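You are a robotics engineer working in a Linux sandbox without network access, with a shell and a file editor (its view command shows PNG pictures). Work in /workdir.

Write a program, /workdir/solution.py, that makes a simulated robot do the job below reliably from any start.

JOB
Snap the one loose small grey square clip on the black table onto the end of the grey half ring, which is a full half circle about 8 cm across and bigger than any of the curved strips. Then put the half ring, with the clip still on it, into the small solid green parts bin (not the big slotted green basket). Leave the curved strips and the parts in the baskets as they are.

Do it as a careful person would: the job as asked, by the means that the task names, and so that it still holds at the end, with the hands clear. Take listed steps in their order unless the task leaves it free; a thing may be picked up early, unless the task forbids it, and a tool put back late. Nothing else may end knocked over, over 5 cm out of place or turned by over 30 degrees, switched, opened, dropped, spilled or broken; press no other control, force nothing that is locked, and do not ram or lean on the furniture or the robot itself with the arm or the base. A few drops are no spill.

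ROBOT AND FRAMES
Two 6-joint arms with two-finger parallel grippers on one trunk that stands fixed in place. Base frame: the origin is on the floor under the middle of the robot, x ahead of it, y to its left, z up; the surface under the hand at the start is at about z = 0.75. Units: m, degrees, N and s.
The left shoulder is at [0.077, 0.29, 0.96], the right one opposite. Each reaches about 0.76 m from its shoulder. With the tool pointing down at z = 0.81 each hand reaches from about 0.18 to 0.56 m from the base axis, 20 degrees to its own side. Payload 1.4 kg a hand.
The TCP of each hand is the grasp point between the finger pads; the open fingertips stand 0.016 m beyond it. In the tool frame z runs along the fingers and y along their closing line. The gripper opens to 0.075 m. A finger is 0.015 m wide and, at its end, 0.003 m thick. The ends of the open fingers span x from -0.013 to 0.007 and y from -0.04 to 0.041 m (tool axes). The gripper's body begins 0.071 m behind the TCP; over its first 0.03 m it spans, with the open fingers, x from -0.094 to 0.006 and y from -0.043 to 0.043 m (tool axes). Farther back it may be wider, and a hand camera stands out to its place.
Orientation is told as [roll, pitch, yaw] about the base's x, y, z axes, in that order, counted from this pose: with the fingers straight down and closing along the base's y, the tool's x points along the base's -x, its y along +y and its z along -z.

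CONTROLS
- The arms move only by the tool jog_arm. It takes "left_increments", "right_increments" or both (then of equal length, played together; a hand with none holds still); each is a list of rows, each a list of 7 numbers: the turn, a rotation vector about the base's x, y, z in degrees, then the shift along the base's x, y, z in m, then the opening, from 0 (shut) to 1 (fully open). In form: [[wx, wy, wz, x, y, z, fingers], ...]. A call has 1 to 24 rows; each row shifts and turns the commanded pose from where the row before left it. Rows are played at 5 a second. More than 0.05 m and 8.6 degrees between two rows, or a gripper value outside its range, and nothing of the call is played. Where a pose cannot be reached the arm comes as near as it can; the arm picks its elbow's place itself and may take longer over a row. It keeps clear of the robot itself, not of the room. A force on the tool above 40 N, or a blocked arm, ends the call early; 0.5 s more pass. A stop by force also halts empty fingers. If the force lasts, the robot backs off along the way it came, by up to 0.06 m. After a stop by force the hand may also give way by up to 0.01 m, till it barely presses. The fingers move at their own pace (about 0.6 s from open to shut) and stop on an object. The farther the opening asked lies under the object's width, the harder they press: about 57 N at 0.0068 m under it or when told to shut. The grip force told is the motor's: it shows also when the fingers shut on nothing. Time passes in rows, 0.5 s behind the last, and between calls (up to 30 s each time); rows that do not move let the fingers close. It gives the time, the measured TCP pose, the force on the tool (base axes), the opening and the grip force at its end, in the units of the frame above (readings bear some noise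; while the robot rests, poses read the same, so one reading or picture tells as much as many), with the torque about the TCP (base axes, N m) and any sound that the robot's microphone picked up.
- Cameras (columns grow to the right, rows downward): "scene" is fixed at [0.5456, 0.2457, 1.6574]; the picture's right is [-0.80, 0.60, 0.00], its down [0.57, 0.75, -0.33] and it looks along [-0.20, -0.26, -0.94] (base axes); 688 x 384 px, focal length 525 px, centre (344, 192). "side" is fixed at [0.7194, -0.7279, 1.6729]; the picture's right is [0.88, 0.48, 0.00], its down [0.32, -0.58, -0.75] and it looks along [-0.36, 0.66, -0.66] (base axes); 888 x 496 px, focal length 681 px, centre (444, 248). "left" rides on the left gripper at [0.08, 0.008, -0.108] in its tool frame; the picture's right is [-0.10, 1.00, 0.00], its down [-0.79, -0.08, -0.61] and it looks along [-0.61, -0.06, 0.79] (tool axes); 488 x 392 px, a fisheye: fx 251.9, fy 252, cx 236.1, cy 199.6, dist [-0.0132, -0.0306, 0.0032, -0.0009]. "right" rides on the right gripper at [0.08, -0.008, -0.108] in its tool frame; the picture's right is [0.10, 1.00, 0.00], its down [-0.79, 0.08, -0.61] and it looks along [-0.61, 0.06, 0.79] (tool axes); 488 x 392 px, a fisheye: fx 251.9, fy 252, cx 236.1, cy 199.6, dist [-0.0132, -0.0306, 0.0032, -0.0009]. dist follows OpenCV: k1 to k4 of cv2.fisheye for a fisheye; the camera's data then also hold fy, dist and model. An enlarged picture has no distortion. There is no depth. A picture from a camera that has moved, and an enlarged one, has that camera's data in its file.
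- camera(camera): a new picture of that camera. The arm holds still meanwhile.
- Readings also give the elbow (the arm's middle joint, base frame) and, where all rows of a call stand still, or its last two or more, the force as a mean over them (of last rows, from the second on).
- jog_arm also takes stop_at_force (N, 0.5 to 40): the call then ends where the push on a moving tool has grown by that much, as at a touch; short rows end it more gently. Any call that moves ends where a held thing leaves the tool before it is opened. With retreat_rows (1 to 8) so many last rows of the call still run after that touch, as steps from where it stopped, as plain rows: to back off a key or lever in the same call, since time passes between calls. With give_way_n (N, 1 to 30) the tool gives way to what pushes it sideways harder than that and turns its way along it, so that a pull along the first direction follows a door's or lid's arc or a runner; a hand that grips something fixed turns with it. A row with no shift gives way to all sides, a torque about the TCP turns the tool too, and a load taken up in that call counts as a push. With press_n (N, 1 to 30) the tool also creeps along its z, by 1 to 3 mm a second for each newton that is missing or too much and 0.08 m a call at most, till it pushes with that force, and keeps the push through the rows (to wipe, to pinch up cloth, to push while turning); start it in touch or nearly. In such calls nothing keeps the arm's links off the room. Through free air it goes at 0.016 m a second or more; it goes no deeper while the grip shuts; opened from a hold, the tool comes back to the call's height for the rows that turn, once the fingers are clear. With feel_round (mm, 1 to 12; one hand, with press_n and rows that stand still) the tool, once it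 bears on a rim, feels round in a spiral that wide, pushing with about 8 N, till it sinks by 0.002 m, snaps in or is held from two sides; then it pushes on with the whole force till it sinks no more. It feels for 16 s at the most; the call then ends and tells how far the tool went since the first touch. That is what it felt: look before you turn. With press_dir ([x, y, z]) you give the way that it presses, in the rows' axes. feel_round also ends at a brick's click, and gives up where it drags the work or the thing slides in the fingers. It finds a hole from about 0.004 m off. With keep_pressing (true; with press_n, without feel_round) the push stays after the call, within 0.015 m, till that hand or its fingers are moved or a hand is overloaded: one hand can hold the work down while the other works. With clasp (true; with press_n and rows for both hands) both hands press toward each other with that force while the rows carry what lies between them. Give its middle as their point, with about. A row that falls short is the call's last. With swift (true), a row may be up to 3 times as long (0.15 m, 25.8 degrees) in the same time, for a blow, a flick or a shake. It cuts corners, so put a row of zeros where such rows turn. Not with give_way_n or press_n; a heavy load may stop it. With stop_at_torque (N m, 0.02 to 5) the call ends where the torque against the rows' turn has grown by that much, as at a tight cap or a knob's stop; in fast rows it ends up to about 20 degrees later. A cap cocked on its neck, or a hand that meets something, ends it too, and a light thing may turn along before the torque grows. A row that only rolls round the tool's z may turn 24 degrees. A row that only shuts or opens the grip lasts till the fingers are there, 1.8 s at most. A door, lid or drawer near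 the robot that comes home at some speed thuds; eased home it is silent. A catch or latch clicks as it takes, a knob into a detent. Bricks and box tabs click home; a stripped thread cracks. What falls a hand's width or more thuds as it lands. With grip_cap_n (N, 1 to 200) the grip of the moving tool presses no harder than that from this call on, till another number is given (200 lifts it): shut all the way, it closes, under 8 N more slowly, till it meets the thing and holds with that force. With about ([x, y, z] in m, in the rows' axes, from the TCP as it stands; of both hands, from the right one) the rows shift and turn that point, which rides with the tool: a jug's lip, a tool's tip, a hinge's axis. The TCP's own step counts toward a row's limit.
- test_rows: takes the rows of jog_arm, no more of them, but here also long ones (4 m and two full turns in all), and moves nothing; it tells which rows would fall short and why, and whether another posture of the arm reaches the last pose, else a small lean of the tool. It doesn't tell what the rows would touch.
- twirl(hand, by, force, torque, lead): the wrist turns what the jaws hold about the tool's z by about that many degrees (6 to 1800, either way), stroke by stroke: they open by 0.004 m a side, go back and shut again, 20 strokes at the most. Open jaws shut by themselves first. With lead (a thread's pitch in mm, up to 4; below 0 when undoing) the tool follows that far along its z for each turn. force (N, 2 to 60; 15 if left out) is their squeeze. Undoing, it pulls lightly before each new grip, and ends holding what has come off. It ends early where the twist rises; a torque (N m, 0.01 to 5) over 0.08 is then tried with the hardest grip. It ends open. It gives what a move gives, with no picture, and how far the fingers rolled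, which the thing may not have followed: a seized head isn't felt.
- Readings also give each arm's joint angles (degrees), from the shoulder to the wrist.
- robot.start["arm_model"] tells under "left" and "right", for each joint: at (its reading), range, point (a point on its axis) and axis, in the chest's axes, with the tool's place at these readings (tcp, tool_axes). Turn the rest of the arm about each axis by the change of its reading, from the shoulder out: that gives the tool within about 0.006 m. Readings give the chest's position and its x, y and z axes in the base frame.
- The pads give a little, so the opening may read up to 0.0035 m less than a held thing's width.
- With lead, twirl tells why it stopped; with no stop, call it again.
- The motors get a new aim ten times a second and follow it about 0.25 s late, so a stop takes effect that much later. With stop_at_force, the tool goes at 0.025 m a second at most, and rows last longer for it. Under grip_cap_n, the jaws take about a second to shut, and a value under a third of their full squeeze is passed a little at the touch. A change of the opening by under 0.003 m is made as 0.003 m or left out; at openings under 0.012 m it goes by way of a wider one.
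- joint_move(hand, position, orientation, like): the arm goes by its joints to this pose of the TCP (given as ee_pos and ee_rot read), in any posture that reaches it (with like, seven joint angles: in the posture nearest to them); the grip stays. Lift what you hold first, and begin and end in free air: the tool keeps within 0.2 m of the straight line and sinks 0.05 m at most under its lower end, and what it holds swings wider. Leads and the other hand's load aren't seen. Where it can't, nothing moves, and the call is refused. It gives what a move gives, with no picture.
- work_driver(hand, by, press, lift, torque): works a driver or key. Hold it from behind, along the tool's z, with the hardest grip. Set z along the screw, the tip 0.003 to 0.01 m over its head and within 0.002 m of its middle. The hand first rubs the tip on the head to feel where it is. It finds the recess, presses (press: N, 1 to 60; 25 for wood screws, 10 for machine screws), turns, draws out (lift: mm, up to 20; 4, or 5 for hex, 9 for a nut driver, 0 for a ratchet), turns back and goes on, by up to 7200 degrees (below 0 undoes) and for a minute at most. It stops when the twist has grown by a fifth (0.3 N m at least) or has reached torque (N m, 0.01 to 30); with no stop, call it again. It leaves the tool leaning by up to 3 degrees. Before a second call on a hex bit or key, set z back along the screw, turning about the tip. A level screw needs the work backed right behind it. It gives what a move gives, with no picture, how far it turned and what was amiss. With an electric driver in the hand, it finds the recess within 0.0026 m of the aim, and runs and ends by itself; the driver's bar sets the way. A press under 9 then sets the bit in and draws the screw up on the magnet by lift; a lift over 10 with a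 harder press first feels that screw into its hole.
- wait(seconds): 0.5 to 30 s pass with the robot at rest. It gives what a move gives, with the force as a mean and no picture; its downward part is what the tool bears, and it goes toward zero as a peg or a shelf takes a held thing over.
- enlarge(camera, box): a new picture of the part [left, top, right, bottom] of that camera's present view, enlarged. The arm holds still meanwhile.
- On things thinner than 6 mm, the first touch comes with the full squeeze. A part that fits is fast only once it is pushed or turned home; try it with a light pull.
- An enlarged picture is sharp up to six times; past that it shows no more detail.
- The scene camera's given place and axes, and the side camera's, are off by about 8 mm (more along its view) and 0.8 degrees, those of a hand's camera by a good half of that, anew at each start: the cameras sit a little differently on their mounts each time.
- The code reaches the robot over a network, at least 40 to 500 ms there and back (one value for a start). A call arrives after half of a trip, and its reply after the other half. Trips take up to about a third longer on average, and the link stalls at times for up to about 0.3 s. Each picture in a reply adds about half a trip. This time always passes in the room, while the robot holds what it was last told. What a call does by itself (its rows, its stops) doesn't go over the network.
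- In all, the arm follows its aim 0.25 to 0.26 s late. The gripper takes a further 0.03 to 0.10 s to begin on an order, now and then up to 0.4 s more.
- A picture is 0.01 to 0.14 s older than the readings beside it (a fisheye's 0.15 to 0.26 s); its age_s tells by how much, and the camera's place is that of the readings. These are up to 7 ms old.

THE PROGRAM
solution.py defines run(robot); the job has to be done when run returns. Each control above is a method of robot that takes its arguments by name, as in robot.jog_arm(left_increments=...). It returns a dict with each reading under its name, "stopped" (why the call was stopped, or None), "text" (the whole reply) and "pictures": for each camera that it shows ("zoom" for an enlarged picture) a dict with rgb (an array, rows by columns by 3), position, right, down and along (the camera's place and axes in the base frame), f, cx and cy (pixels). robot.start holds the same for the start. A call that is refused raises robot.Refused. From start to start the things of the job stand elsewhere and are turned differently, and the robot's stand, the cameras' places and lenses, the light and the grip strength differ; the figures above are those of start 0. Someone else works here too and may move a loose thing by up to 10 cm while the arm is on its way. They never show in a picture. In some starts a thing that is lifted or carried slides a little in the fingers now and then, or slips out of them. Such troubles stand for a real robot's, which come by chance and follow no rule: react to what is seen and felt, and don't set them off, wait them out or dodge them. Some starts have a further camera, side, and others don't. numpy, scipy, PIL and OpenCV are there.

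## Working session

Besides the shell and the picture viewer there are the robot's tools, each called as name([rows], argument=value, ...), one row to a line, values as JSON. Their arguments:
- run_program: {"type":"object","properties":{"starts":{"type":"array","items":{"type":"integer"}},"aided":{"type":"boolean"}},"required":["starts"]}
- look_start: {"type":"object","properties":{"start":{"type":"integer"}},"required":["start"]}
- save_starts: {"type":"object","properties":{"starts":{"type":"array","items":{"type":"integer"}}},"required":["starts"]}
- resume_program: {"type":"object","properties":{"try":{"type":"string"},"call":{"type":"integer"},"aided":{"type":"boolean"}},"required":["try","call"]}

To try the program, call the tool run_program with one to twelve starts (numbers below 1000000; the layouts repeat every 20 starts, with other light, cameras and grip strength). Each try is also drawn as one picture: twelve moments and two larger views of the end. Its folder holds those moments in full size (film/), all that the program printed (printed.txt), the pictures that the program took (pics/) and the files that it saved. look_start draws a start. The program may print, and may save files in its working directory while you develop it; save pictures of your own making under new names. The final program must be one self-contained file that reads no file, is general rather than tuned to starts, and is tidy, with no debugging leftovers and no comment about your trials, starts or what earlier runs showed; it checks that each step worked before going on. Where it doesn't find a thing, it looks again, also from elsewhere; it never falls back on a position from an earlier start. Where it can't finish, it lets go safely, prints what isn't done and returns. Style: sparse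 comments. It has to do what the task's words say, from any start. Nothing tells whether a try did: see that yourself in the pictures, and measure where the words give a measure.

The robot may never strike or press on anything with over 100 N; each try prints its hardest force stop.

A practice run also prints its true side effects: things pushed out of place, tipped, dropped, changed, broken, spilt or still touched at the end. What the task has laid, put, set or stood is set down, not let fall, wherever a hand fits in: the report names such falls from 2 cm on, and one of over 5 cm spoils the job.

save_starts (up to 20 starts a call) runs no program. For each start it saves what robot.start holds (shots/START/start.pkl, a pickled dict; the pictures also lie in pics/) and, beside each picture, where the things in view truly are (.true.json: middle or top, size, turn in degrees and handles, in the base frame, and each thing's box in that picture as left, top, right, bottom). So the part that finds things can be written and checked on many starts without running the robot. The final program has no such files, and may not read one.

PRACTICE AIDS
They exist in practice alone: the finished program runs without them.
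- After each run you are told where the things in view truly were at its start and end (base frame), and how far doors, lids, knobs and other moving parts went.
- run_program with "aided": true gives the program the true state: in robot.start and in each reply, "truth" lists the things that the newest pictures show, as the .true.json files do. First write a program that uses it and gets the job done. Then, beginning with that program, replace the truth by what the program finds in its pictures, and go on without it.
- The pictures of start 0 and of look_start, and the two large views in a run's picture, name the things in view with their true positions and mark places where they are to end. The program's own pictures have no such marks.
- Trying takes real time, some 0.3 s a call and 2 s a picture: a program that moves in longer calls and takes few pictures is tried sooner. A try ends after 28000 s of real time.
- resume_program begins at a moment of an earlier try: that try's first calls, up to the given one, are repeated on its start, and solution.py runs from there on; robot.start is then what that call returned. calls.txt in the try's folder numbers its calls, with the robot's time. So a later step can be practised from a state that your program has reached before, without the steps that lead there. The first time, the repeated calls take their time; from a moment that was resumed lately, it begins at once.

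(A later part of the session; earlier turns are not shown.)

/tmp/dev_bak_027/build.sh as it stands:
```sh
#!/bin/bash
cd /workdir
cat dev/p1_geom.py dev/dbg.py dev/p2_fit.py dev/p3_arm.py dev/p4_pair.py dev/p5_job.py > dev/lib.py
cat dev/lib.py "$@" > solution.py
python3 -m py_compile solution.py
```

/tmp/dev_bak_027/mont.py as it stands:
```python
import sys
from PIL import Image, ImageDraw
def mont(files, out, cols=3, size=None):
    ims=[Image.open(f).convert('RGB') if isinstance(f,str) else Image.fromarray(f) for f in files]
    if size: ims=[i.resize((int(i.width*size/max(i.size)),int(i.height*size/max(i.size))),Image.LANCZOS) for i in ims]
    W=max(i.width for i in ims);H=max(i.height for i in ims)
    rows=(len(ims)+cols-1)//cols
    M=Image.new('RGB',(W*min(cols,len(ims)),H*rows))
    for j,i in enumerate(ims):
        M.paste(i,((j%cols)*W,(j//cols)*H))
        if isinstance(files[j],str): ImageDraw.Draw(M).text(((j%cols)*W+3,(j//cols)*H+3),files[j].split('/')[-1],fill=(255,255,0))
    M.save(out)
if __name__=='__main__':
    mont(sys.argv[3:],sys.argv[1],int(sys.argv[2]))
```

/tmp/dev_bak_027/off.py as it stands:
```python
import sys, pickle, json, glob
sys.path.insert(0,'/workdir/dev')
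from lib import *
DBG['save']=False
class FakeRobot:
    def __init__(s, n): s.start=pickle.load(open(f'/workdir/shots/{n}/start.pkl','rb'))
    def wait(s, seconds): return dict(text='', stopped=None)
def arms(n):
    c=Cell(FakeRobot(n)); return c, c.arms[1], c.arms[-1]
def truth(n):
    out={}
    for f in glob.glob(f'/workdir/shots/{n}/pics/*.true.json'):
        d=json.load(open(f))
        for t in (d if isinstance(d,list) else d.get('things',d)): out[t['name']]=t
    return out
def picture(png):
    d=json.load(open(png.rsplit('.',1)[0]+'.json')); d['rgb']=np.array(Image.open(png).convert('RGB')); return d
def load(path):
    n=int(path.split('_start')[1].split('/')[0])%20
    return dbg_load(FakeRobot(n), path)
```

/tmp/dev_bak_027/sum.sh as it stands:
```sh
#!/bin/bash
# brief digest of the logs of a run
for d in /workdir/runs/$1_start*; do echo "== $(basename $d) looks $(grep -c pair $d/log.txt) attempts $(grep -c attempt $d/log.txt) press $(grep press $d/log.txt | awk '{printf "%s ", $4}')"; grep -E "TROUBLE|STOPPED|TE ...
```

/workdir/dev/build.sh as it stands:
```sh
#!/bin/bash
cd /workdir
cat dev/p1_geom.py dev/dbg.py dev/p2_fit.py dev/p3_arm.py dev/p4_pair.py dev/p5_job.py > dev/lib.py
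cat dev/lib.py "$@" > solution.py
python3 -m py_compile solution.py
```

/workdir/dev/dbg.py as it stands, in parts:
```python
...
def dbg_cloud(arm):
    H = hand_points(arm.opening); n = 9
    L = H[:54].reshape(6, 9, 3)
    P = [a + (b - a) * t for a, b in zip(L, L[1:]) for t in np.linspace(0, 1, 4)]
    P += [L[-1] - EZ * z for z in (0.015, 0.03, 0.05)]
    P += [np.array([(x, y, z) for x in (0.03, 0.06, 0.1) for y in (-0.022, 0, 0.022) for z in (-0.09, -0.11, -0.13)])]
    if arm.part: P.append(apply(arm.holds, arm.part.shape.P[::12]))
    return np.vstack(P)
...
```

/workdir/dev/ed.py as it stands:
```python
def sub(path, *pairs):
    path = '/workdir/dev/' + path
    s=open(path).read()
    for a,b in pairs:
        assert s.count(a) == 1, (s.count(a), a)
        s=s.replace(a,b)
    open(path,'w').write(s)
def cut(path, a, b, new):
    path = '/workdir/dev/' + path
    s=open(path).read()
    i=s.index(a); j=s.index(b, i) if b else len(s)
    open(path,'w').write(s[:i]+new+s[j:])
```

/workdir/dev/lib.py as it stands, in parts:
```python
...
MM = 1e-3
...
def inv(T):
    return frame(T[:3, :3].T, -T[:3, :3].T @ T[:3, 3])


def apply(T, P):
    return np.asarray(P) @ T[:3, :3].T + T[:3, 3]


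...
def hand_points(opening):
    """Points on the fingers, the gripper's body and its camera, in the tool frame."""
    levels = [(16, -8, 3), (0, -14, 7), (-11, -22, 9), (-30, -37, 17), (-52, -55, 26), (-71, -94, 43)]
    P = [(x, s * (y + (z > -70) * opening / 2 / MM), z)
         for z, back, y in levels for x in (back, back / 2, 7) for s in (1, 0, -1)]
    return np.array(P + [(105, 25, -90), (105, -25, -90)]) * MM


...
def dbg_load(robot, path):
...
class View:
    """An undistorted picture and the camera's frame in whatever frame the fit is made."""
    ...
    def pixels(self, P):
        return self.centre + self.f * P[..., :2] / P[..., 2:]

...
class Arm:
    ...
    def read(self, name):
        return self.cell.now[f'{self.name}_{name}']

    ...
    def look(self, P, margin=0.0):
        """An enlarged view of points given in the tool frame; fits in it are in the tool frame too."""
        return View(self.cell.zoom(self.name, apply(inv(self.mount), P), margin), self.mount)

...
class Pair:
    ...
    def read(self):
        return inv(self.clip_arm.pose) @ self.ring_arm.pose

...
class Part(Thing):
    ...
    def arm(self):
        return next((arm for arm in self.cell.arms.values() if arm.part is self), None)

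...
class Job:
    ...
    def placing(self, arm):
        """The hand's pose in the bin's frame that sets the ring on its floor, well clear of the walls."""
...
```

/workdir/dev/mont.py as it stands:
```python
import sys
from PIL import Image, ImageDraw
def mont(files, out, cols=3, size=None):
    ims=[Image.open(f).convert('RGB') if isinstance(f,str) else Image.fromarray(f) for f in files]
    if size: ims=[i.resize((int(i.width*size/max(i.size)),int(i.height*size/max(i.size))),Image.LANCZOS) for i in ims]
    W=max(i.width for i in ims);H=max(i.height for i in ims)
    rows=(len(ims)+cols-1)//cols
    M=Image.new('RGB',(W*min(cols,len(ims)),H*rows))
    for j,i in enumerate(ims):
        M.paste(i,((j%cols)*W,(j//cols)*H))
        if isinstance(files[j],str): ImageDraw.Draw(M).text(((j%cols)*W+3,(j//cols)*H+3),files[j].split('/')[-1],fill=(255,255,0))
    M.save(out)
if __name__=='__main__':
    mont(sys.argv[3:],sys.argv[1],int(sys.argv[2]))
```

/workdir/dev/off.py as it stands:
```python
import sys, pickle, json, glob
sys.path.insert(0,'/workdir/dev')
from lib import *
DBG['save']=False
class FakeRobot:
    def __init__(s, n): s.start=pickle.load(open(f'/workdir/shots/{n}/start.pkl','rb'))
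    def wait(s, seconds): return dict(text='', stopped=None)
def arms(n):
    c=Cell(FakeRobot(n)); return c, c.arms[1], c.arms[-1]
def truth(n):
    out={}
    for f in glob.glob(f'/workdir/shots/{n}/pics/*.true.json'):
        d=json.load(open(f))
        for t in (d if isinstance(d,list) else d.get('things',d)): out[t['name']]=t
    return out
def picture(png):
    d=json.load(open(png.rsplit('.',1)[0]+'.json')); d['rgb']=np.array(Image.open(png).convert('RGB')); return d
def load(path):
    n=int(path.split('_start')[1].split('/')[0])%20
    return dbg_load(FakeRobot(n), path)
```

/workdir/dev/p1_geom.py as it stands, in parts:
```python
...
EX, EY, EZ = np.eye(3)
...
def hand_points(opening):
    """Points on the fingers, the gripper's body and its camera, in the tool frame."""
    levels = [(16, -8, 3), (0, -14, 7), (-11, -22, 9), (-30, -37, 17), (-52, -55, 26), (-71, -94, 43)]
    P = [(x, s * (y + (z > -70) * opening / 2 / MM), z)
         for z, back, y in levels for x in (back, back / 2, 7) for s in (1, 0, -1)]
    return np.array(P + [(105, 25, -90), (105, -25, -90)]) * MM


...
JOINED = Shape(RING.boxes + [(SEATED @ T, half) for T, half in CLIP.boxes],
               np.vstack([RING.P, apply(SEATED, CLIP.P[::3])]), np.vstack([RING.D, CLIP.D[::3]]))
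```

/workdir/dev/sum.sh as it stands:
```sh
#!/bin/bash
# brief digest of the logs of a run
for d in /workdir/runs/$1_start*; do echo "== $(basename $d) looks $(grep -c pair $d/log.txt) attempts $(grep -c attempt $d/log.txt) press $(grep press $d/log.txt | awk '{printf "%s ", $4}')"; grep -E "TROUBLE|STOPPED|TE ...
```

run_program(starts=[48,49,50,51,52,54,55,56,57,58])

```text
start 48: the program ran to its end; ended at 189 s after 157 calls; force stops 0; side effects: none; picture: runs/054_start48/film.png
truly, at the start (base frame, m): half ring middle [0.402, -0.025, 0.754], turned -103.0 degrees; green spare bin middle [0.502, 0.174, 0.787], turned 162.0 degrees; grey clip middle [0.377, -0.17, 0.752], turned -90.0 degrees; counter key middle [0.429, -0.29, 0.808], slid to -0.0 (shut 0.0, open 0.006); tally counter middle [0.425, -0.29, 0.773], turned -90.0 degrees; reset knob middle [0.427, -0.319, 0.78], turned to -0.0 degrees (shut 0.0, open 360.0)
truly, at the end (base frame, m): half ring middle [0.503, 0.192, 0.759], turned -20.0 degrees; green spare bin middle [0.504, 0.174, 0.787], turned 162.0 degrees; counter key middle [0.429, -0.29, 0.808], slid to -0.0 (shut 0.0, open 0.006); tally counter middle [0.425, -0.29, 0.773], turned -90.0 degrees; reset knob middle [0.427, -0.319, 0.78], turned to -0.0 degrees (shut 0.0, open 360.0); grey clip middle [0.534, 0.169, 0.762], turned -23.0 degrees; parts scale tare button middle [0.414, -0.523, 0.769], slid to -0.0 (shut 0.0, open 0.002); parts scale middle [0.5, -0.468, 0.759], turned -90.0 degrees; small screwdriver middle [0.666, -0.235, 0.757], turned -140.0 degrees
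truly, parts that move: counter key slides from 0 (shut) to 6 (open) mm: -0 at the start, -0 to -0 on the way, -0 at the end; reset knob turns from 0 (shut) to 360 (open) degrees: -0 at the start, -0 to -0 on the way, -0 at the end; parts scale tare button slides from 0 (shut) to 2 (open) mm: -0 at the start, -0 to -0 on the way, -0 at the end
Done: the half ring lies in the bin with the clip on its end.

start 49: the program ran to its end; ended at 271 s after 175 calls; force stops 0; side effects: none; picture: runs/054_start49/film.png
truly, at the start (base frame, m): half ring middle [0.402, -0.025, 0.754], turned -103.0 degrees; green spare bin middle [0.505, 0.25, 0.787], turned -34.0 degrees; grey clip middle [0.377, -0.17, 0.752], turned -90.0 degrees; counter key middle [0.429, -0.29, 0.808], slid to -0.0 (shut 0.0, open 0.006); tally counter middle [0.425, -0.29, 0.773], turned -90.0 degrees; reset knob middle [0.427, -0.319, 0.78], turned to -0.0 degrees (shut 0.0, open 360.0)
truly, at the end (base frame, m): half ring middle [0.489, 0.252, 0.759], turned 94.0 degrees; green spare bin middle [0.505, 0.25, 0.787], turned -34.0 degrees; counter key middle [0.429, -0.29, 0.808], slid to -0.0 (shut 0.0, open 0.006); tally counter middle [0.425, -0.29, 0.773], turned -90.0 degrees; reset knob middle [0.427, -0.319, 0.78], turned to -0.0 degrees (shut 0.0, open 360.0); grey clip middle [0.498, 0.289, 0.762], turned 83.0 degrees; parts scale tare button middle [0.414, -0.523, 0.769], slid to -0.0 (shut 0.0, open 0.002); parts scale middle [0.5, -0.468, 0.759], turned -90.0 degrees; small screwdriver middle [0.666, -0.235, 0.757], turned -140.0 degrees
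truly, parts that move: counter key slides from 0 (shut) to 6 (open) mm: -0 at the start, -0 to -0 on the way, -0 at the end; reset knob turns from 0 (shut) to 360 (open) degrees: -0 at the start, -0 to -0 on the way, -0 at the end; parts scale tare button slides from 0 (shut) to 2 (open) mm: -0 at the start, -0 to -0 on the way, -0 at the end
Done: the half ring lies in the bin with the clip on its end.

start 50: the program ran to its end; ended at 214 s after 153 calls; force stops 0; side effects: none; picture: runs/054_start50/film.png
truly, at the start (base frame, m): half ring middle [0.402, -0.025, 0.754], turned -103.0 degrees; green spare bin middle [0.492, 0.285, 0.787], turned 97.0 degrees; grey clip middle [0.377, -0.17, 0.752], turned -90.0 degrees; counter key middle [0.429, -0.29, 0.808], slid to -0.0 (shut 0.0, open 0.006); tally counter middle [0.425, -0.29, 0.773], turned -90.0 degrees; reset knob middle [0.427, -0.319, 0.78], turned to -0.0 degrees (shut 0.0, open 360.0)
truly, at the end (base frame, m): half ring middle [0.487, 0.293, 0.759], turned 52.0 degrees; green spare bin middle [0.492, 0.285, 0.787], turned 97.0 degrees; counter key middle [0.429, -0.29, 0.808], slid to -0.0 (shut 0.0, open 0.006); tally counter middle [0.425, -0.29, 0.773], turned -90.0 degrees; reset knob middle [0.427, -0.319, 0.78], turned to -0.0 degrees (shut 0.0, open 360.0); grey clip middle [0.518, 0.315, 0.762], turned 45.0 degrees; parts scale tare button middle [0.414, -0.523, 0.769], slid to -0.0 (shut 0.0, open 0.002); parts scale middle [0.5, -0.468, 0.759], turned -90.0 degrees; small screwdriver middle [0.666, -0.235, 0.757], turned -140.0 degrees
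truly, parts that move: counter key slides from 0 (shut) to 6 (open) mm: -0 at the start, -0 to -0 on the way, -0 at the end; reset knob turns from 0 (shut) to 360 (open) degrees: -0 at the start, -0 to -0 on the way, -0 at the end; parts scale tare button slides from 0 (shut) to 2 (open) mm: -0 at the start, -0 to -0 on the way, -0 at the end
Done: the half ring lies in the bin with the clip on its end.

start 51: the program ran to its end; ended at 190 s after 147 calls; force stops 0; side effects: none; picture: runs/054_start51/film.png
truly, at the start (base frame, m): half ring middle [0.402, -0.075, 0.754], turned -103.0 degrees; green spare bin middle [0.548, 0.183, 0.787], turned 67.0 degrees; grey clip middle [0.377, -0.22, 0.752], turned -90.0 degrees; counter key middle [0.429, -0.34, 0.808], slid to -0.0 (shut 0.0, open 0.006); tally counter middle [0.425, -0.34, 0.773], turned -90.0 degrees; reset knob middle [0.427, -0.369, 0.78], turned to -0.0 degrees (shut 0.0, open 360.0)
truly, at the end (base frame, m): half ring middle [0.542, 0.181, 0.759], turned 63.0 degrees; green spare bin middle [0.547, 0.184, 0.787], turned 68.0 degrees; counter key middle [0.429, -0.34, 0.808], slid to -0.0 (shut 0.0, open 0.006); tally counter middle [0.425, -0.34, 0.773], turned -90.0 degrees; reset knob middle [0.427, -0.369, 0.78], turned to -0.0 degrees (shut 0.0, open 360.0); grey clip middle [0.568, 0.208, 0.762], turned 54.0 degrees; parts scale middle [0.5, -0.518, 0.759], turned -90.0 degrees; parts scale tare button middle [0.414, -0.573, 0.769], slid to -0.0 (shut 0.0, open 0.002); small screwdriver middle [0.666, -0.285, 0.757], turned -140.0 degrees
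truly, parts that move: counter key slides from 0 (shut) to 6 (open) mm: -0 at the start, -0 to -0 on the way, -0 at the end; reset knob turns from 0 (shut) to 360 (open) degrees: -0 at the start, -0 to -0 on the way, -0 at the end; parts scale tare button slides from 0 (shut) to 2 (open) mm: -0 at the start, -0 to -0 on the way, -0 at the end
Done: the half ring lies in the bin with the clip on its end.

start 52: the program ran to its end; ended at 182 s after 171 calls; force stops 0; side effects: none; picture: runs/054_start52/film.png
truly, at the start (base frame, m): half ring middle [0.402, 0.025, 0.754], turned -103.0 degrees; green spare bin middle [0.554, 0.233, 0.787], turned -114.0 degrees; grey clip middle [0.377, -0.12, 0.752], turned -90.0 degrees; counter key middle [0.429, -0.24, 0.808], slid to -0.0 (shut 0.0, open 0.006); tally counter middle [0.425, -0.24, 0.773], turned -90.0 degrees; reset knob middle [0.427, -0.269, 0.78], turned to -0.0 degrees (shut 0.0, open 360.0)
truly, at the end (base frame, m): half ring middle [0.538, 0.237, 0.759], turned 59.0 degrees; green spare bin middle [0.554, 0.233, 0.787], turned -114.0 degrees; counter key middle [0.429, -0.24, 0.808], slid to -0.0 (shut 0.0, open 0.006); reset knob middle [0.427, -0.269, 0.78], turned to -0.0 degrees (shut 0.0, open 360.0); tally counter middle [0.425, -0.24, 0.773], turned -90.0 degrees; parts scale tare button middle [0.414, -0.473, 0.769], slid to -0.0 (shut 0.0, open 0.002); parts scale middle [0.5, -0.418, 0.759], turned -90.0 degrees; grey clip middle [0.566, 0.263, 0.762], turned 52.0 degrees; small screwdriver middle [0.666, -0.185, 0.757], turned -140.0 degrees
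truly, parts that move: counter key slides from 0 (shut) to 6 (open) mm: -0 at the start, -0 to -0 on the way, -0 at the end; reset knob turns from 0 (shut) to 360 (open) degrees: -0 at the start, -0 to -0 on the way, -0 at the end; parts scale tare button slides from 0 (shut) to 2 (open) mm: -0 at the start, -0 to -0 on the way, -0 at the end
Done: the half ring lies in the bin with the clip on its end.

start 54: the program ran to its end; ended at 225 s after 151 calls; force stops 0; side effects: none; picture: runs/054_start54/film.png
truly, at the start (base frame, m): half ring middle [0.452, -0.025, 0.754], turned -103.0 degrees; green spare bin middle [0.522, 0.203, 0.787], turned -129.0 degrees; grey clip middle [0.427, -0.17, 0.752], turned -90.0 degrees; counter key middle [0.479, -0.29, 0.808], slid to -0.0 (shut 0.0, open 0.006); tally counter middle [0.475, -0.29, 0.773], turned -90.0 degrees; reset knob middle [0.477, -0.319, 0.78], turned to -0.0 degrees (shut 0.0, open 360.0)
truly, at the end (base frame, m): half ring middle [0.511, 0.207, 0.759], turned 49.0 degrees; green spare bin middle [0.522, 0.206, 0.787], turned -129.0 degrees; counter key middle [0.479, -0.29, 0.808], slid to -0.0 (shut 0.0, open 0.006); tally counter middle [0.475, -0.29, 0.773], turned -90.0 degrees; grey clip middle [0.543, 0.227, 0.762], turned 39.0 degrees; parts scale tare button middle [0.464, -0.523, 0.769], slid to -0.0 (shut 0.0, open 0.002); parts scale middle [0.55, -0.468, 0.759], turned -90.0 degrees
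truly, parts that move: counter key slides from 0 (shut) to 6 (open) mm: -0 at the start, -0 to -0 on the way, -0 at the end; reset knob turns from 0 (shut) to 360 (open) degrees: -0 at the start, -0 to -0 on the way, -0 at the end; parts scale tare button slides from 0 (shut) to 2 (open) mm: -0 at the start, -0 to -0 on the way, -0 at the end
Done: the half ring lies in the bin with the clip on its end.

start 55: the program ran to its end; ended at 183 s after 159 calls; force stops 0; side effects: none; picture: runs/054_start55/film.png
truly, at the start (base frame, m): half ring middle [0.402, 0.025, 0.754], turned -103.0 degrees; green spare bin middle [0.521, 0.279, 0.787], turned 26.0 degrees; grey clip middle [0.377, -0.12, 0.752], turned -90.0 degrees; counter key middle [0.429, -0.24, 0.808], slid to -0.0 (shut 0.0, open 0.006); tally counter middle [0.425, -0.24, 0.773], turned -90.0 degrees; reset knob middle [0.427, -0.269, 0.78], turned to -0.0 degrees (shut 0.0, open 360.0)
truly, at the end (base frame, m): half ring middle [0.524, 0.284, 0.759], turned 31.0 degrees; green spare bin middle [0.529, 0.286, 0.787], turned 28.0 degrees; counter key middle [0.429, -0.24, 0.808], slid to -0.0 (shut 0.0, open 0.006); reset knob middle [0.427, -0.269, 0.78], turned to -0.0 degrees (shut 0.0, open 360.0); tally counter middle [0.425, -0.24, 0.773], turned -90.0 degrees; parts scale tare button middle [0.414, -0.473, 0.769], slid to -0.0 (shut 0.0, open 0.002); grey clip middle [0.561, 0.293, 0.762], turned 20.0 degrees; parts scale middle [0.5, -0.418, 0.759], turned -90.0 degrees; small screwdriver middle [0.666, -0.185, 0.757], turned -140.0 degrees
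truly, parts that move: counter key slides from 0 (shut) to 6 (open) mm: -0 at the start, -0 to -0 on the way, -0 at the end; reset knob turns from 0 (shut) to 360 (open) degrees: -0 at the start, -0 to -0 on the way, -0 at the end; parts scale tare button slides from 0 (shut) to 2 (open) mm: -0 at the start, -0 to -0 on the way, -0 at the end
Done: the half ring lies in the bin with the clip on its end.

start 56: the program ran to its end; ended at 190 s after 159 calls; force stops 0; side effects: none; picture: runs/054_start56/film.png
truly, at the start (base frame, m): half ring middle [0.402, -0.025, 0.754], turned -103.0 degrees; green spare bin middle [0.55, 0.247, 0.787], turned 106.0 degrees; grey clip middle [0.377, -0.17, 0.752], turned -90.0 degrees; counter key middle [0.429, -0.29, 0.808], slid to -0.0 (shut 0.0, open 0.006); tally counter middle [0.425, -0.29, 0.773], turned -90.0 degrees; reset knob middle [0.427, -0.319, 0.78], turned to -0.0 degrees (shut 0.0, open 360.0)
truly, at the end (base frame, m): half ring middle [0.543, 0.255, 0.759], turned 49.0 degrees; green spare bin middle [0.55, 0.247, 0.787], turned 106.0 degrees; counter key middle [0.429, -0.29, 0.808], slid to -0.0 (shut 0.0, open 0.006); tally counter middle [0.425, -0.29, 0.773], turned -90.0 degrees; reset knob middle [0.427, -0.319, 0.78], turned to -0.0 degrees (shut 0.0, open 360.0); grey clip middle [0.575, 0.276, 0.762], turned 42.0 degrees; parts scale tare button middle [0.414, -0.523, 0.769], slid to -0.0 (shut 0.0, open 0.002); parts scale middle [0.5, -0.468, 0.759], turned -90.0 degrees; small screwdriver middle [0.666, -0.235, 0.757], turned -140.0 degrees
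truly, parts that move: counter key slides from 0 (shut) to 6 (open) mm: -0 at the start, -0 to -0 on the way, -0 at the end; reset knob turns from 0 (shut) to 360 (open) degrees: -0 at the start, -0 to -0 on the way, -0 at the end; parts scale tare button slides from 0 (shut) to 2 (open) mm: -0 at the start, -0 to -0 on the way, -0 at the end
Done: the half ring lies in the bin with the clip on its end.

start 57: the program ran to its end; ended at 223 s after 163 calls; force stops 0; side effects: none; picture: runs/054_start57/film.png
truly, at the start (base frame, m): half ring middle [0.402, -0.075, 0.754], turned -103.0 degrees; green spare bin middle [0.536, 0.187, 0.787], turned 30.0 degrees; grey clip middle [0.377, -0.22, 0.752], turned -90.0 degrees; counter key middle [0.429, -0.34, 0.808], slid to -0.0 (shut 0.0, open 0.006); tally counter middle [0.425, -0.34, 0.773], turned -90.0 degrees; reset knob middle [0.427, -0.369, 0.78], turned to -0.0 degrees (shut 0.0, open 360.0)
truly, at the end (base frame, m): half ring middle [0.529, 0.187, 0.759], turned 27.0 degrees; green spare bin middle [0.536, 0.187, 0.787], turned 30.0 degrees; counter key middle [0.429, -0.34, 0.808], slid to -0.0 (shut 0.0, open 0.006); tally counter middle [0.425, -0.34, 0.773], turned -90.0 degrees; reset knob middle [0.427, -0.369, 0.78], turned to -0.0 degrees (shut 0.0, open 360.0); grey clip middle [0.567, 0.194, 0.762], turned 13.0 degrees; parts scale middle [0.5, -0.518, 0.759], turned -90.0 degrees; parts scale tare button middle [0.414, -0.573, 0.769], slid to -0.0 (shut 0.0, open 0.002); small screwdriver middle [0.666, -0.285, 0.757], turned -140.0 degrees
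truly, parts that move: counter key slides from 0 (shut) to 6 (open) mm: -0 at the start, -0 to -0 on the way, -0 at the end; reset knob turns from 0 (shut) to 360 (open) degrees: -0 at the start, -0 to -0 on the way, -0 at the end; parts scale tare button slides from 0 (shut) to 2 (open) mm: -0 at the start, -0 to -0 on the way, -0 at the end
Done: the half ring lies in the bin with the clip on its end.

start 58: the program ran to its end; ended at 186 s after 155 calls; force stops 0; side effects: none; picture: runs/054_start58/film.png
truly, at the start (base frame, m): half ring middle [0.452, -0.025, 0.754], turned -103.0 degrees; green spare bin middle [0.534, 0.212, 0.787], turned 130.0 degrees; grey clip middle [0.427, -0.17, 0.752], turned -90.0 degrees; counter key middle [0.479, -0.29, 0.808], slid to -0.0 (shut 0.0, open 0.006); tally counter middle [0.475, -0.29, 0.773], turned -90.0 degrees; reset knob middle [0.477, -0.319, 0.78], turned to -0.0 degrees (shut 0.0, open 360.0)
truly, at the end (base frame, m): half ring middle [0.53, 0.206, 0.759], turned 110.0 degrees; green spare bin middle [0.53, 0.213, 0.787], turned 131.0 degrees; counter key middle [0.479, -0.29, 0.808], slid to -0.0 (shut 0.0, open 0.006); tally counter middle [0.475, -0.29, 0.773], turned -90.0 degrees; reset knob middle [0.477, -0.319, 0.78], turned to -0.0 degrees (shut 0.0, open 360.0); grey clip middle [0.528, 0.244, 0.762], turned 104.0 degrees; parts scale tare button middle [0.464, -0.523, 0.769], slid to -0.0 (shut 0.0, open 0.002); parts scale middle [0.55, -0.468, 0.759], turned -90.0 degrees
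truly, parts that move: counter key slides from 0 (shut) to 6 (open) mm: -0 at the start, -0 to -0 on the way, -0 at the end; reset knob turns from 0 (shut) to 360 (open) degrees: -0 at the start, -0 to -0 on the way, -0 at the end; parts scale tare button slides from 0 (shut) to 2 (open) mm: -0 at the start, -0 to -0 on the way, -0 at the end
Done: the half ring lies in the bin with the clip on its end.
```

```bash
cd /workdir; dev/sum.sh 054 | tr '\n' ';'; echo; grep -c "search bin" runs/054*/log.txt | tr '\n' ' '; for s in 55 58; do echo "-- $s"; grep "bin hint\|search bin" runs/054_start$s/log.txt | cut -c1-120; sed -n '/meeting/,$p' runs/054_start$s/log.txt | grep -v "posts\|clip on\|held\|pair\|attempt" | cut -c1-150; done; ls runs/054_start55/film | tr '\n' ' '
```

```text
== 054_start48 looks 9 attempts 1 press 16 ;== 054_start49 looks 10 attempts 1 press 16 ;== 054_start50 looks 10 attempts 1 press 16 ;== 054_start51 looks 10 attempts 1 press 16 ;== 054_start52 looks 15 attempts 1 press 16 ;== 054_start54 looks 9 attempts 1 press 16 ;== 054_start55 looks 12 attempts 1 press 16 ;== 054_start56 looks 15 attempts 1 press 16 ;== 054_start57 looks 11 attempts 1 press 16 ;== 054_start58 looks 10 attempts 1 press 16 ;
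runs/054_start48/log.txt:2 runs/054_start49/log.txt:2 runs/054_start50/log.txt:2 runs/054_start51/log.txt:2 runs/054_start52/log.txt:2 runs/054_start54/log.txt:2 runs/054_start55/log.txt:2 runs/054_start56/log.txt:2 runs/054_start57/log.txt:2 runs/054_start58/log.txt:2 -- 55
[8 10] bin hint [] [array([0.54, 0.27])]
[14 15] search bin 2 0.749 [526.44 274.07 747.96] mm [ 0.09 -1.23 28.52] deg
[59 71] bin hint [array([0.54, 0.27])] [array([0.54, 0.27])]
[84 99] bin hint [array([0.54, 0.27])] [array([0.53, 0.27])]
[156 174] search bin 3 0.738 [535.76 280.02 746.62] mm [-1.31 -1.68 29.51] deg
[84 99] meeting 0.08
[90 110] CLEAR ['left'] 3 hands 26@2 (35..26) table 36 bin 212 [array([0.26, 0.04, 0.84])] [array([ 0.27, -0.01,  0.83])]
[127 138] slide 6.0 1.5 push 1.939
[128 142] TEXT heard: snap
[128 142] press 16 True
[130 145] CLEAR ['right'] 7 hands 1@0 (1..64) table 60 bin 191 [array([ 0.34, -0.04,  0.83])] [array([ 0.34, -0.1 ,  0.87])]
[132 147] placing 12.144 [523.09 255.45 776.66] mm [-0.95 -2.3  12.43] deg
[137 154] sight bin 0.712 [ 2.39  2.58 -5.75] mm [ 0.5  -0.62 -0.55] deg
[140 159] sight bin 0.592 [ 2.1  -0.47  2.98] mm [ 0.47 -0.17  0.32] deg
[140 159] over [0.51 0.29 0.26] [ 1.26  2.38 83.6 ]
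[143 161] sight bin 0.603 [-2.32  0.2  -2.8 ] mm [0.31 0.55 0.06] deg
[143 161] over [ 0.16 -0.82  0.33] [ 3.44  1.13 43.37]
[147 166] CLEAR ['left'] 9 hands 306@0 (306..318) table 20 bin -48 [array([0.53, 0.26, 0.78])] [array([0.53, 0.26, 0.88])]
[148 168] out [-4.49  5.7  76.91]
[152 170] search ring 3 0.676 [564.37 296.93 761.76] mm [-58.94  75.53 -81.24] deg
[156 174] search bin 3 0.738 [535.76 280.02 746.62] mm [-1.31 -1.68 29.51] deg
[156 174] in bin [39.18 -2.46  2.56] mm [ -41.29   97.18 -100.84] deg [ 3.6  -3.25  1.08]
-- 58
[8 10] bin hint [] [array([0.55, 0.22])]
[17 20] search bin 2 0.776 [525.66 211.66 747.54] mm [  2.71   2.87 130.19] deg
[59 74] bin hint [array([0.55, 0.22])] [array([0.55, 0.22])]
[81 100] bin hint [array([0.55, 0.22])] [array([0.55, 0.22])]
[152 175] search bin 3 0.779 [521.45 212.41 748.38] mm [  2.78   2.96 131.24] deg
[81 100] meeting 0.08
[87 111] CLEAR ['left'] 3 hands 26@2 (35..26) table 34 bin 167 [array([0.26, 0.03, 0.84])] [array([ 0.26, -0.01,  0.83])]
[117 134] slide 6.0 1.5 push 4.678
[120 135] slide 3.872 0.0 push 4.686
[121 139] TEXT heard: snap
[121 139] press 16 True
[123 142] CLEAR ['right'] 7 hands 18@0 (18..62) table 60 bin 185 [array([ 0.34, -0.04,  0.83])] [array([ 0.34, -0.1 ,  0.87])]
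[125 144] placing 14.966 [544.82 210.08 779.94] mm [-2.25 -7.03 97.67] deg
[131 154] sight bin 0.766 [-2.48 -3.74 -2.67] mm [-0.24  0.68  0.16] deg
[133 158] sight bin 0.745 [-0.52  0.37  1.46] mm [ 0.98 -0.63  0.06] deg
[133 158] over [ 1.07 -0.31 -0.03] [ 2.31  5.18 87.85]
[133 158] CLEAR ['left'] 3 hands 265@2 (266..265) table 45 bin -27 [array([0.55, 0.21, 0.87])] [array([0.55, 0.21, 0.82])]
[135 159] sight bin 0.686 [ 1.42 -3.95 -1.77] mm [-2.97 -1.15 -0.67] deg
[135 159] over [-1.56  2.67 -0.92] [ 1.37  1.48 42.09]
[140 162] sight bin 0.674 [-0.5   0.27  0.1 ] mm [-0.29 -0.11 -0.19] deg
[140 162] over [-0.02  0.14 -0.25] [ 2.46  0.42 40.93]
[144 167] CLEAR ['left'] 9 hands 259@3 (261..263) table 22 bin -48 [array([0.56, 0.21, 0.78])] [array([0.56, 0.21, 0.88])]
[145 170] out [ 7.4   4.22 82.14]
[150 175] search ring 2 0.624 [515.32 246.35 760.64] mm [-86.33  22.81 -15.92] deg
[152 175] search bin 3 0.779 [521.45 212.41 748.38] mm [  2.78   2.96 131.24] deg
[152 175] in bin [ 27.41 -20.34   4.09] mm [ -20.74  109.86 -115.6 ] deg [-5.6  -7.24  1.46]
00_0s.png 01_10s.png 02_23s.png 03_34s.png 04_55s.png 05_71s.png 06_85s.png 07_100s.png 08_119s.png 09_134s.png 10_158s.png 11_183s.png 
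```

```bash
cd /workdir; sed -n '141,149p' runs/054_start55/calls.txt | tr '\n' ';'; cat > dev/r2.py <<'E'


def run(robot):
    def tell(tag):
        r = robot.camera(camera='left')
        Image.fromarray(r['pictures']['left']['rgb']).save(tag + '_l.png')
        t = {x['name']: x for x in r['truth']}
        n = robot.wait(seconds=0.5)
        print(tag, n['left_ee_pos'], n['left_ee_rot'], n['left_opening'], [{k: v for k, v in t[k].items() if k not in ('name', 'box', 'size')} for k in t if 'bin' in k or 'ring' in k])
        z = robot.enlarge(camera='scene', box=[330, 220, 470, 360])
        Image.fromarray(z['pictures']['zoom']['rgb']).save(tag + '_s.png')
    tell('down')
    robot.jog_arm(left_increments=[[0] * 6 + [0.16]] * 5)
    tell('open')
    for k in range(3):
        robot.jog_arm(left_increments=[[0] * 5 + [0.0111, 0.16]] * 3)
        tell('up%d' % k)
E
dev/build.sh dev/r2.py
```

```text
141 160.3 s jog_arm;142 161.0 s jog_arm;143 161.1 s enlarge;144 161.3 s enlarge;145 163.3 s jog_arm;146 164.1 s jog_arm;147 165.9 s jog_arm;148 168.3 s jog_arm;149 169.7 s jog_arm;
```

resume_program(try="054_start55", call=146, aided=true)

```text
start 55: the program ran to its end; ended at 177 s after 19 calls; force stops 0; side effects: none; picture: runs/055_start55/film.png
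truly, at the start (base frame, m): half ring middle [0.402, 0.025, 0.754], turned -103.0 degrees; green spare bin middle [0.521, 0.279, 0.787], turned 26.0 degrees; grey clip middle [0.377, -0.12, 0.752], turned -90.0 degrees; counter key middle [0.429, -0.24, 0.808], slid to -0.0 (shut 0.0, open 0.006); tally counter middle [0.425, -0.24, 0.773], turned -90.0 degrees; reset knob middle [0.427, -0.269, 0.78], turned to -0.0 degrees (shut 0.0, open 360.0)
truly, at the end (base frame, m): half ring middle [0.523, 0.284, 0.759], turned 31.0 degrees; green spare bin middle [0.529, 0.286, 0.787], turned 29.0 degrees; grey clip middle [0.56, 0.294, 0.762], turned 20.0 degrees; counter key middle [0.429, -0.24, 0.808], slid to -0.0 (shut 0.0, open 0.006); tally counter middle [0.425, -0.24, 0.773], turned -90.0 degrees; reset knob middle [0.427, -0.269, 0.78], turned to -0.0 degrees (shut 0.0, open 360.0); long curved strip middle [0.729, 0.21, 0.765], turned 91.0 degrees; curved strip middle [0.727, 0.196, 0.76], turned 69.0 degrees; short curved strip middle [0.722, 0.168, 0.756], turned 145.0 degrees; curved strip middle [0.744, 0.182, 0.757], turned -173.0 degrees; curved strip middle [0.682, 0.091, 0.751], turned -147.0 degrees; short curved strip middle [0.754, 0.236, 0.757], turned 77.0 degrees; white sachet middle [0.753, 0.292, 0.754]; curved strip middle [0.751, 0.177, 0.762], turned -126.0 degrees; short curved strip middle [0.729, 0.133, 0.754], turned 159.0 degrees; curved strip middle [0.741, 0.15, 0.754], turned -151.0 degrees
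truly, parts that move: counter key slides from 0 (shut) to 6 (open) mm: -0 at the start, -0 to -0 on the way, -0 at the end; reset knob turns from 0 (shut) to 360 (open) degrees: -0 at the start, -0 to -0 on the way, -0 at the end; parts scale tare button slides from 0 (shut) to 2 (open) mm: -0 at the start, -0 to -0 on the way, -0 at the end
down [0.5289, 0.2593, 0.7775] [0.3, -4.6, 12.3] 0.0023 [{'centre': [0.522, 0.282, 0.767], 'yaw': 69.0, 'tilt': 86, 'foot_top_z': [0.762, 0.773]}, {'centre': [0.527, 0.281, 0.789], 'yaw': 26.0, 'tilt': 2, 'foot_top_z': [0.75, 0.828], 'handles': [[0.564, 0.207, 0.789]]}]
open [0.5288, 0.259, 0.7758] [0.4, -4.6, 12.3] 0.0122 [{'centre': [0.523, 0.284, 0.759], 'yaw': 31.0, 'tilt': 87, 'foot_top_z': [0.753, 0.766]}, {'centre': [0.529, 0.286, 0.787], 'yaw': 29.0, 'tilt': 0, 'foot_top_z': [0.75, 0.825], 'handles': [[0.569, 0.215, 0.787]]}]
up0 [0.5162, 0.2598, 0.7859] [1.4, -1.4, 12.2] 0.0122 [{'centre': [0.523, 0.284, 0.759], 'yaw': 31.0, 'tilt': 87, 'foot_top_z': [0.753, 0.766]}, {'centre': [0.529, 0.286, 0.787], 'yaw': 29.0, 'tilt': 0, 'foot_top_z': [0.75, 0.825], 'handles': [[0.569, 0.215, 0.787]]}]
up1 [0.5151, 0.2595, 0.8146] [1.5, -0.9, 12.2] 0.0122 [{'centre': [0.523, 0.284, 0.759], 'yaw': 31.0, 'tilt': 87, 'foot_top_z': [0.753, 0.766]}, {'centre': [0.529, 0.286, 0.787], 'yaw': 29.0, 'tilt': 0, 'foot_top_z': [0.75, 0.825], 'handles': [[0.569, 0.215, 0.787]]}]
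up2 [0.5165, 0.259, 0.8494] [1.2, -1.0, 12.4] 0.0122 [{'centre': [0.523, 0.284, 0.759], 'yaw': 31.0, 'tilt': 87, 'foot_top_z': [0.753, 0.766]}, {'centre': [0.529, 0.286, 0.787], 'yaw': 29.0, 'tilt': 0, 'foot_top_z': [0.75, 0.825], 'handles': [[0.569, 0.215, 0.787]]}]
```

```bash
cd /workdir/runs/055_start55; python3 - <<'E'
import sys; sys.path.insert(0,'/workdir/dev')
from mont import mont
mont(['down_s.png','down_l.png','up1_s.png'],'/tmp/m.png',3,480)
E
```

```text
(no output)
```

View /tmp/m.png

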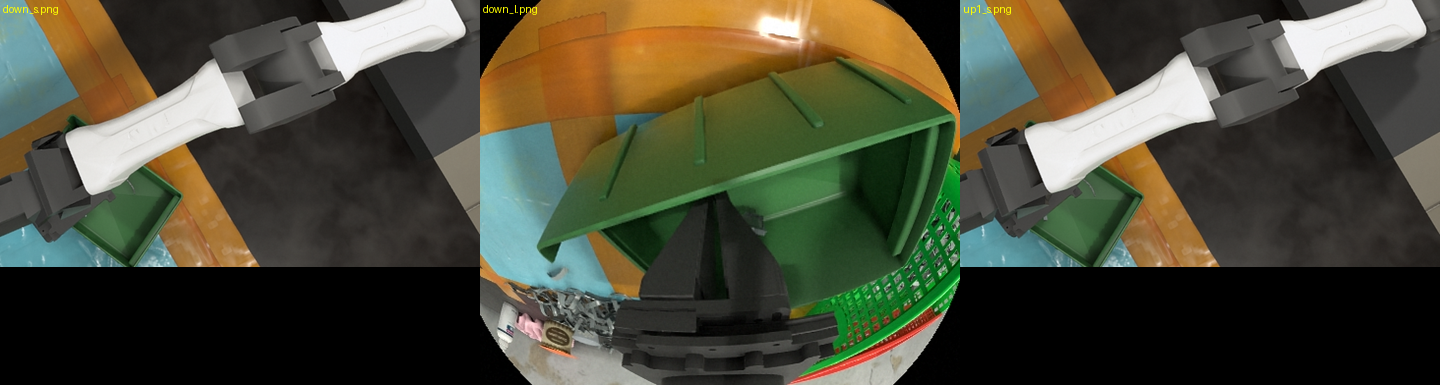

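```bash
cd /workdir; ls runs/054_start55/state*; cat > dev/r2.py <<'E'


def run(robot):
    import glob
    job, pair = dbg_load(robot, '054_start55/state%d.pkl' % STATE)
    a, b = pair.clip_arm, pair.ring_arm
    rel = pair.fix @ pair.read()
    out = []
    for eye, other, T in ((b, a, inv(rel)), (a, b, rel)):
        P = apply(T, hand_points(other.opening)[:54])
        v = eye.look(P, 0.01)
        out.append((dict(rgb=v.rgb, f=v.f, cx=v.centre[0], cy=v.centre[1]), inv(T) @ v.T, other.opening))
    pickle.dump(out, open('hands.pkl', 'wb'))
E
S=$(ls runs/054_start55/state* | sed 's/.*state//;s/.pkl//' | sort -n | awk '$1>95' | head -1); echo $S; sed -i "s/% STATE/% $S/" dev/r2.py; dev/build.sh dev/r2.py
```

```text
runs/054_start55/state106.pkl
runs/054_start55/state124.pkl
runs/054_start55/state131.pkl
runs/054_start55/state148.pkl
runs/054_start55/state156.pkl
runs/054_start55/state58.pkl
runs/054_start55/state83.pkl
runs/054_start55/state89.pkl
106
```

resume_program(try="054_start55", call=106)

```text
start 55: the program ran to its end; ended at 122 s after 3 calls; force stops 0; side effects: half ring is still touched; clip is still touched; picture: runs/056_start55/film.png
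truly, at the start (base frame, m): half ring middle [0.402, 0.025, 0.754], turned -103.0 degrees; green spare bin middle [0.521, 0.279, 0.787], turned 26.0 degrees; grey clip middle [0.377, -0.12, 0.752], turned -90.0 degrees; counter key middle [0.429, -0.24, 0.808], slid to -0.0 (shut 0.0, open 0.006); tally counter middle [0.425, -0.24, 0.773], turned -90.0 degrees; reset knob middle [0.427, -0.269, 0.78], turned to -0.0 degrees (shut 0.0, open 360.0)
truly, at the end (base frame, m): half ring middle [0.303, 0.002, 0.804], turned -92.0 degrees; green spare bin middle [0.521, 0.279, 0.787], turned 26.0 degrees; grey clip middle [0.339, -0.031, 0.825], turned -92.0 degrees; counter key middle [0.429, -0.24, 0.808], slid to -0.0 (shut 0.0, open 0.006); tally counter middle [0.425, -0.24, 0.773], turned -90.0 degrees; reset knob middle [0.427, -0.269, 0.78], turned to -0.0 degrees (shut 0.0, open 360.0); curved strip middle [0.682, 0.091, 0.751], turned -147.0 degrees; small screwdriver middle [0.666, -0.185, 0.757], turned -140.0 degrees; parts scale middle [0.5, -0.418, 0.759], turned -90.0 degrees; short curved strip middle [0.748, 0.022, 0.751], turned 18.0 degrees; curved strip middle [0.744, 0.054, 0.76], turned 150.0 degrees; short curved strip middle [0.745, 0.075, 0.756], turned -32.0 degrees; curved strip middle [0.766, 0.012, 0.755], turned 27.0 degrees; short curved strip middle [0.767, -0.053, 0.758], turned -168.0 degrees; long curved strip middle [0.737, 0.109, 0.767], turned 125.0 degrees; short curved strip middle [0.754, 0.063, 0.761], turned -109.0 degrees
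truly, parts that move: counter key slides from 0 (shut) to 6 (open) mm: -0 at the start, -0 to -0 on the way, -0 at the end; reset knob turns from 0 (shut) to 360 (open) degrees: -0 at the start, -0 to -0 on the way, -0 at the end; parts scale tare button slides from 0 (shut) to 2 (open) mm: -0 at the start, -0 to -0 on the way, -0 at the end
```

```bash
cd /workdir/dev; cat > t34.py <<'E'
from off import *
from mont import mont
ims=[]
for pic,T,op in pickle.load(open('/workdir/runs/056_start55/hands.pkl','rb')):
    v=View(pic,T); im=cv2.resize(np.uint8(255*(v.rgb/255.)**0.6),None,fx=1.6,fy=1.6,interpolation=cv2.INTER_CUBIC)
    L=hand_points(op)[:54].reshape(6,3,3,3)
    uv=v.pixels(apply(inv(T),L))*1.6
    for i in (0,2):
        for j,c in ((0,(255,0,0)),(2,(0,255,0))):
            cv2.polylines(im,[np.int32(uv[:,i,j])],False,c,1,cv2.LINE_AA)
            for p in uv[:,i,j]: cv2.circle(im,tuple(np.int32(p)),3,c,-1)
    ims.append(im); print(T[:3,3]/MM,op)
mont(ims,'/tmp/m.png',2)
E
python3 t34.py
```

```text
[ 86.75 112.52 117.8 ] 0.0132
[-124.85  -89.03   27.45] 0.0023
```

View /tmp/m.png

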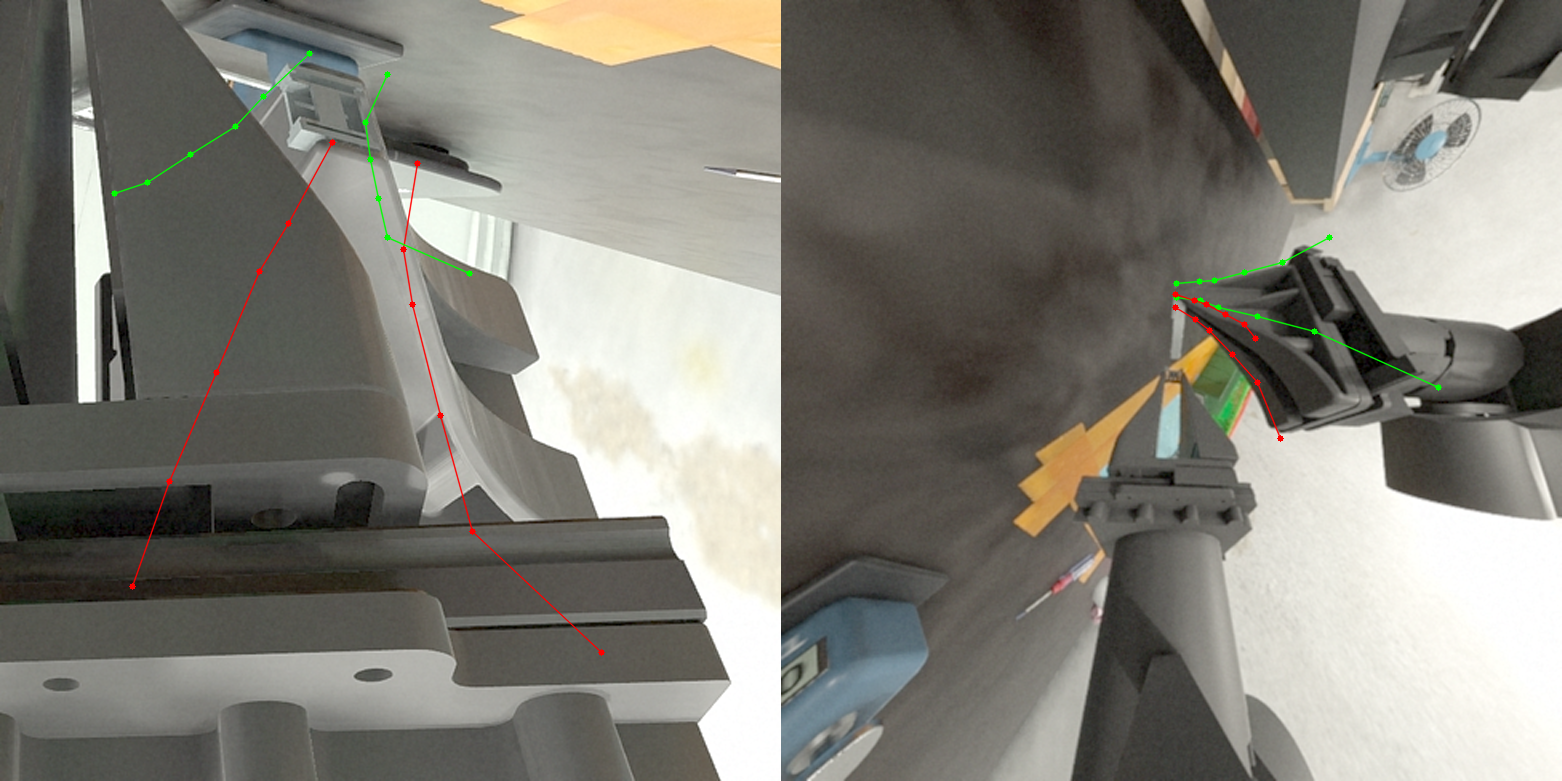

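```bash
cd /workdir/dev; python3 - <<'E'
from ed import *
cut('p1_geom.py', '''    levels = [(16, -8, 3)''', '''    return np.array(P + [(105''', '''    knots, levels = [-71, -59, -52, -30, -11, 0, 16], np.linspace(-71, 16, 24)
    backs = np.interp(levels, knots, [-94, -85, -57, -35, -21, -14, -8])
    widths = np.interp(levels, knots, [30, 30, 26, 17, 9, 7, 3]) + opening / 2 / MM
    P = [(x, s * max(y, 43 * (z < -66)), z)
         for z, back, y in zip(levels, backs, widths) for x in (back, back / 2, 7) for s in (1, 0, -1)]
''')
cut('dbg.py', '''    H = hand_points(arm.opening); n = 9''', '''    P += [np.array([(x, y, z) for x in (0.03''', '''    H = hand_points(arm.opening)
    P = [H] + [H[:9] - EZ * z for z in (0.015, 0.03, 0.05)]
''')
E
./build.sh; cat > t31.py <<'E'
from off import *
import time
for d in sorted(glob.glob('/workdir/runs/05[34]_*')):
    run=os.path.basename(d)
    l=[l for l in open(f'{d}/log.txt') if 'placing' in l][0]; c=int(l[1:].split()[0])
    st=max(n for n in (int(f.split('state')[1][:-4]) for f in glob.glob(f'{d}/state*.pkl')) if n<=c)
    job,_=load(f'{run}/state{st}.pkl'); arm=job.ring.arm
    import lib; o=lib.dbg; lib.dbg=lambda *a:None
    t=time.time(); T=job.placing(arm); t=time.time()-t; lib.dbg=o
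    if T is None: print(run,None); continue
    H=apply(T,hand_points(0.012)); H=H[H[:,2]<0.08]; R=apply(T@arm.holds,JOINED.P)
    f=lambda P:([0.047,0.073]-np.abs(P[:,:2]).max(0))/MM
    print(run[4:],'hand',f(H).round(),'ring',f(R).round(),'lean %.0f'%np.degrees(np.arccos(-T[2,2])),'top %.0f mid %.0f'%(R[:,2].max()/MM,R[:,2].mean()/MM),'yaw %.0f'%np.degrees(np.arctan2(-T[1,0],-T[0,0])),'%.1fs'%t)
E
python3 t31.py
```

```text
start38 hand [14. 30.] ring [14. 35.] lean 10 top 28 mid 19 yaw -81 0.3s
start39 hand [12. 38.] ring [12. 29.] lean 11 top 30 mid 20 yaw 105 0.4s
start40 hand [14. 23.] ring [14. 31.] lean 10 top 25 mid 17 yaw -93 0.1s
start41 hand [14. 40.] ring [14. 32.] lean 17 top 35 mid 24 yaw -80 0.8s
start42 hand [14. 35.] ring [13. 34.] lean 21 top 39 mid 27 yaw 160 0.0s
start43 hand [15. 39.] ring [17. 31.] lean 14 top 24 mid 16 yaw 93 0.0s
start44 hand [14. 29.] ring [17. 36.] lean 11 top 27 mid 18 yaw -83 0.1s
start45 hand [13. 41.] ring [13. 33.] lean 16 top 36 mid 24 yaw 110 0.1s
start46 hand [14. 39.] ring [17. 31.] lean 13 top 29 mid 19 yaw 104 0.5s
start47 hand [13. 34.] ring [11. 42.] lean 16 top 34 mid 23 yaw -14 0.6s
start53 hand [14. 32.] ring [14. 24.] lean 11 top 23 mid 16 yaw 89 0.2s
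start59 hand [10. 31.] ring [10. 23.] lean 2 top 21 mid 14 yaw 97 0.5s
start48 hand [15. 25.] ring [15. 33.] lean 11 top 23 mid 16 yaw -90 0.0s
start49 hand [15. 41.] ring [16. 33.] lean 15 top 26 mid 18 yaw 94 0.3s
start50 hand [12. 30.] ring [12. 36.] lean 11 top 30 mid 19 yaw -73 0.7s
start51 hand [12. 31.] ring [13. 39.] lean 16 top 33 mid 23 yaw -22 0.2s
start52 hand [10. 34.] ring [10. 26.] lean 9 top 24 mid 15 yaw 103 0.1s
start54 hand [12. 37.] ring [11. 32.] lean 16 top 34 mid 24 yaw 161 0.1s
start55 hand [12. 27.] ring [11. 35.] lean 12 top 30 mid 19 yaw -16 0.1s
start56 hand [14. 43.] ring [14. 32.] lean 16 top 35 mid 24 yaw -84 0.6s
start57 hand [12. 26.] ring [11. 34.] lean 11 top 30 mid 20 yaw -19 0.3s
start58 hand [13. 33.] ring [13. 32.] lean 13 top 28 mid 19 yaw -82 0.3s
```

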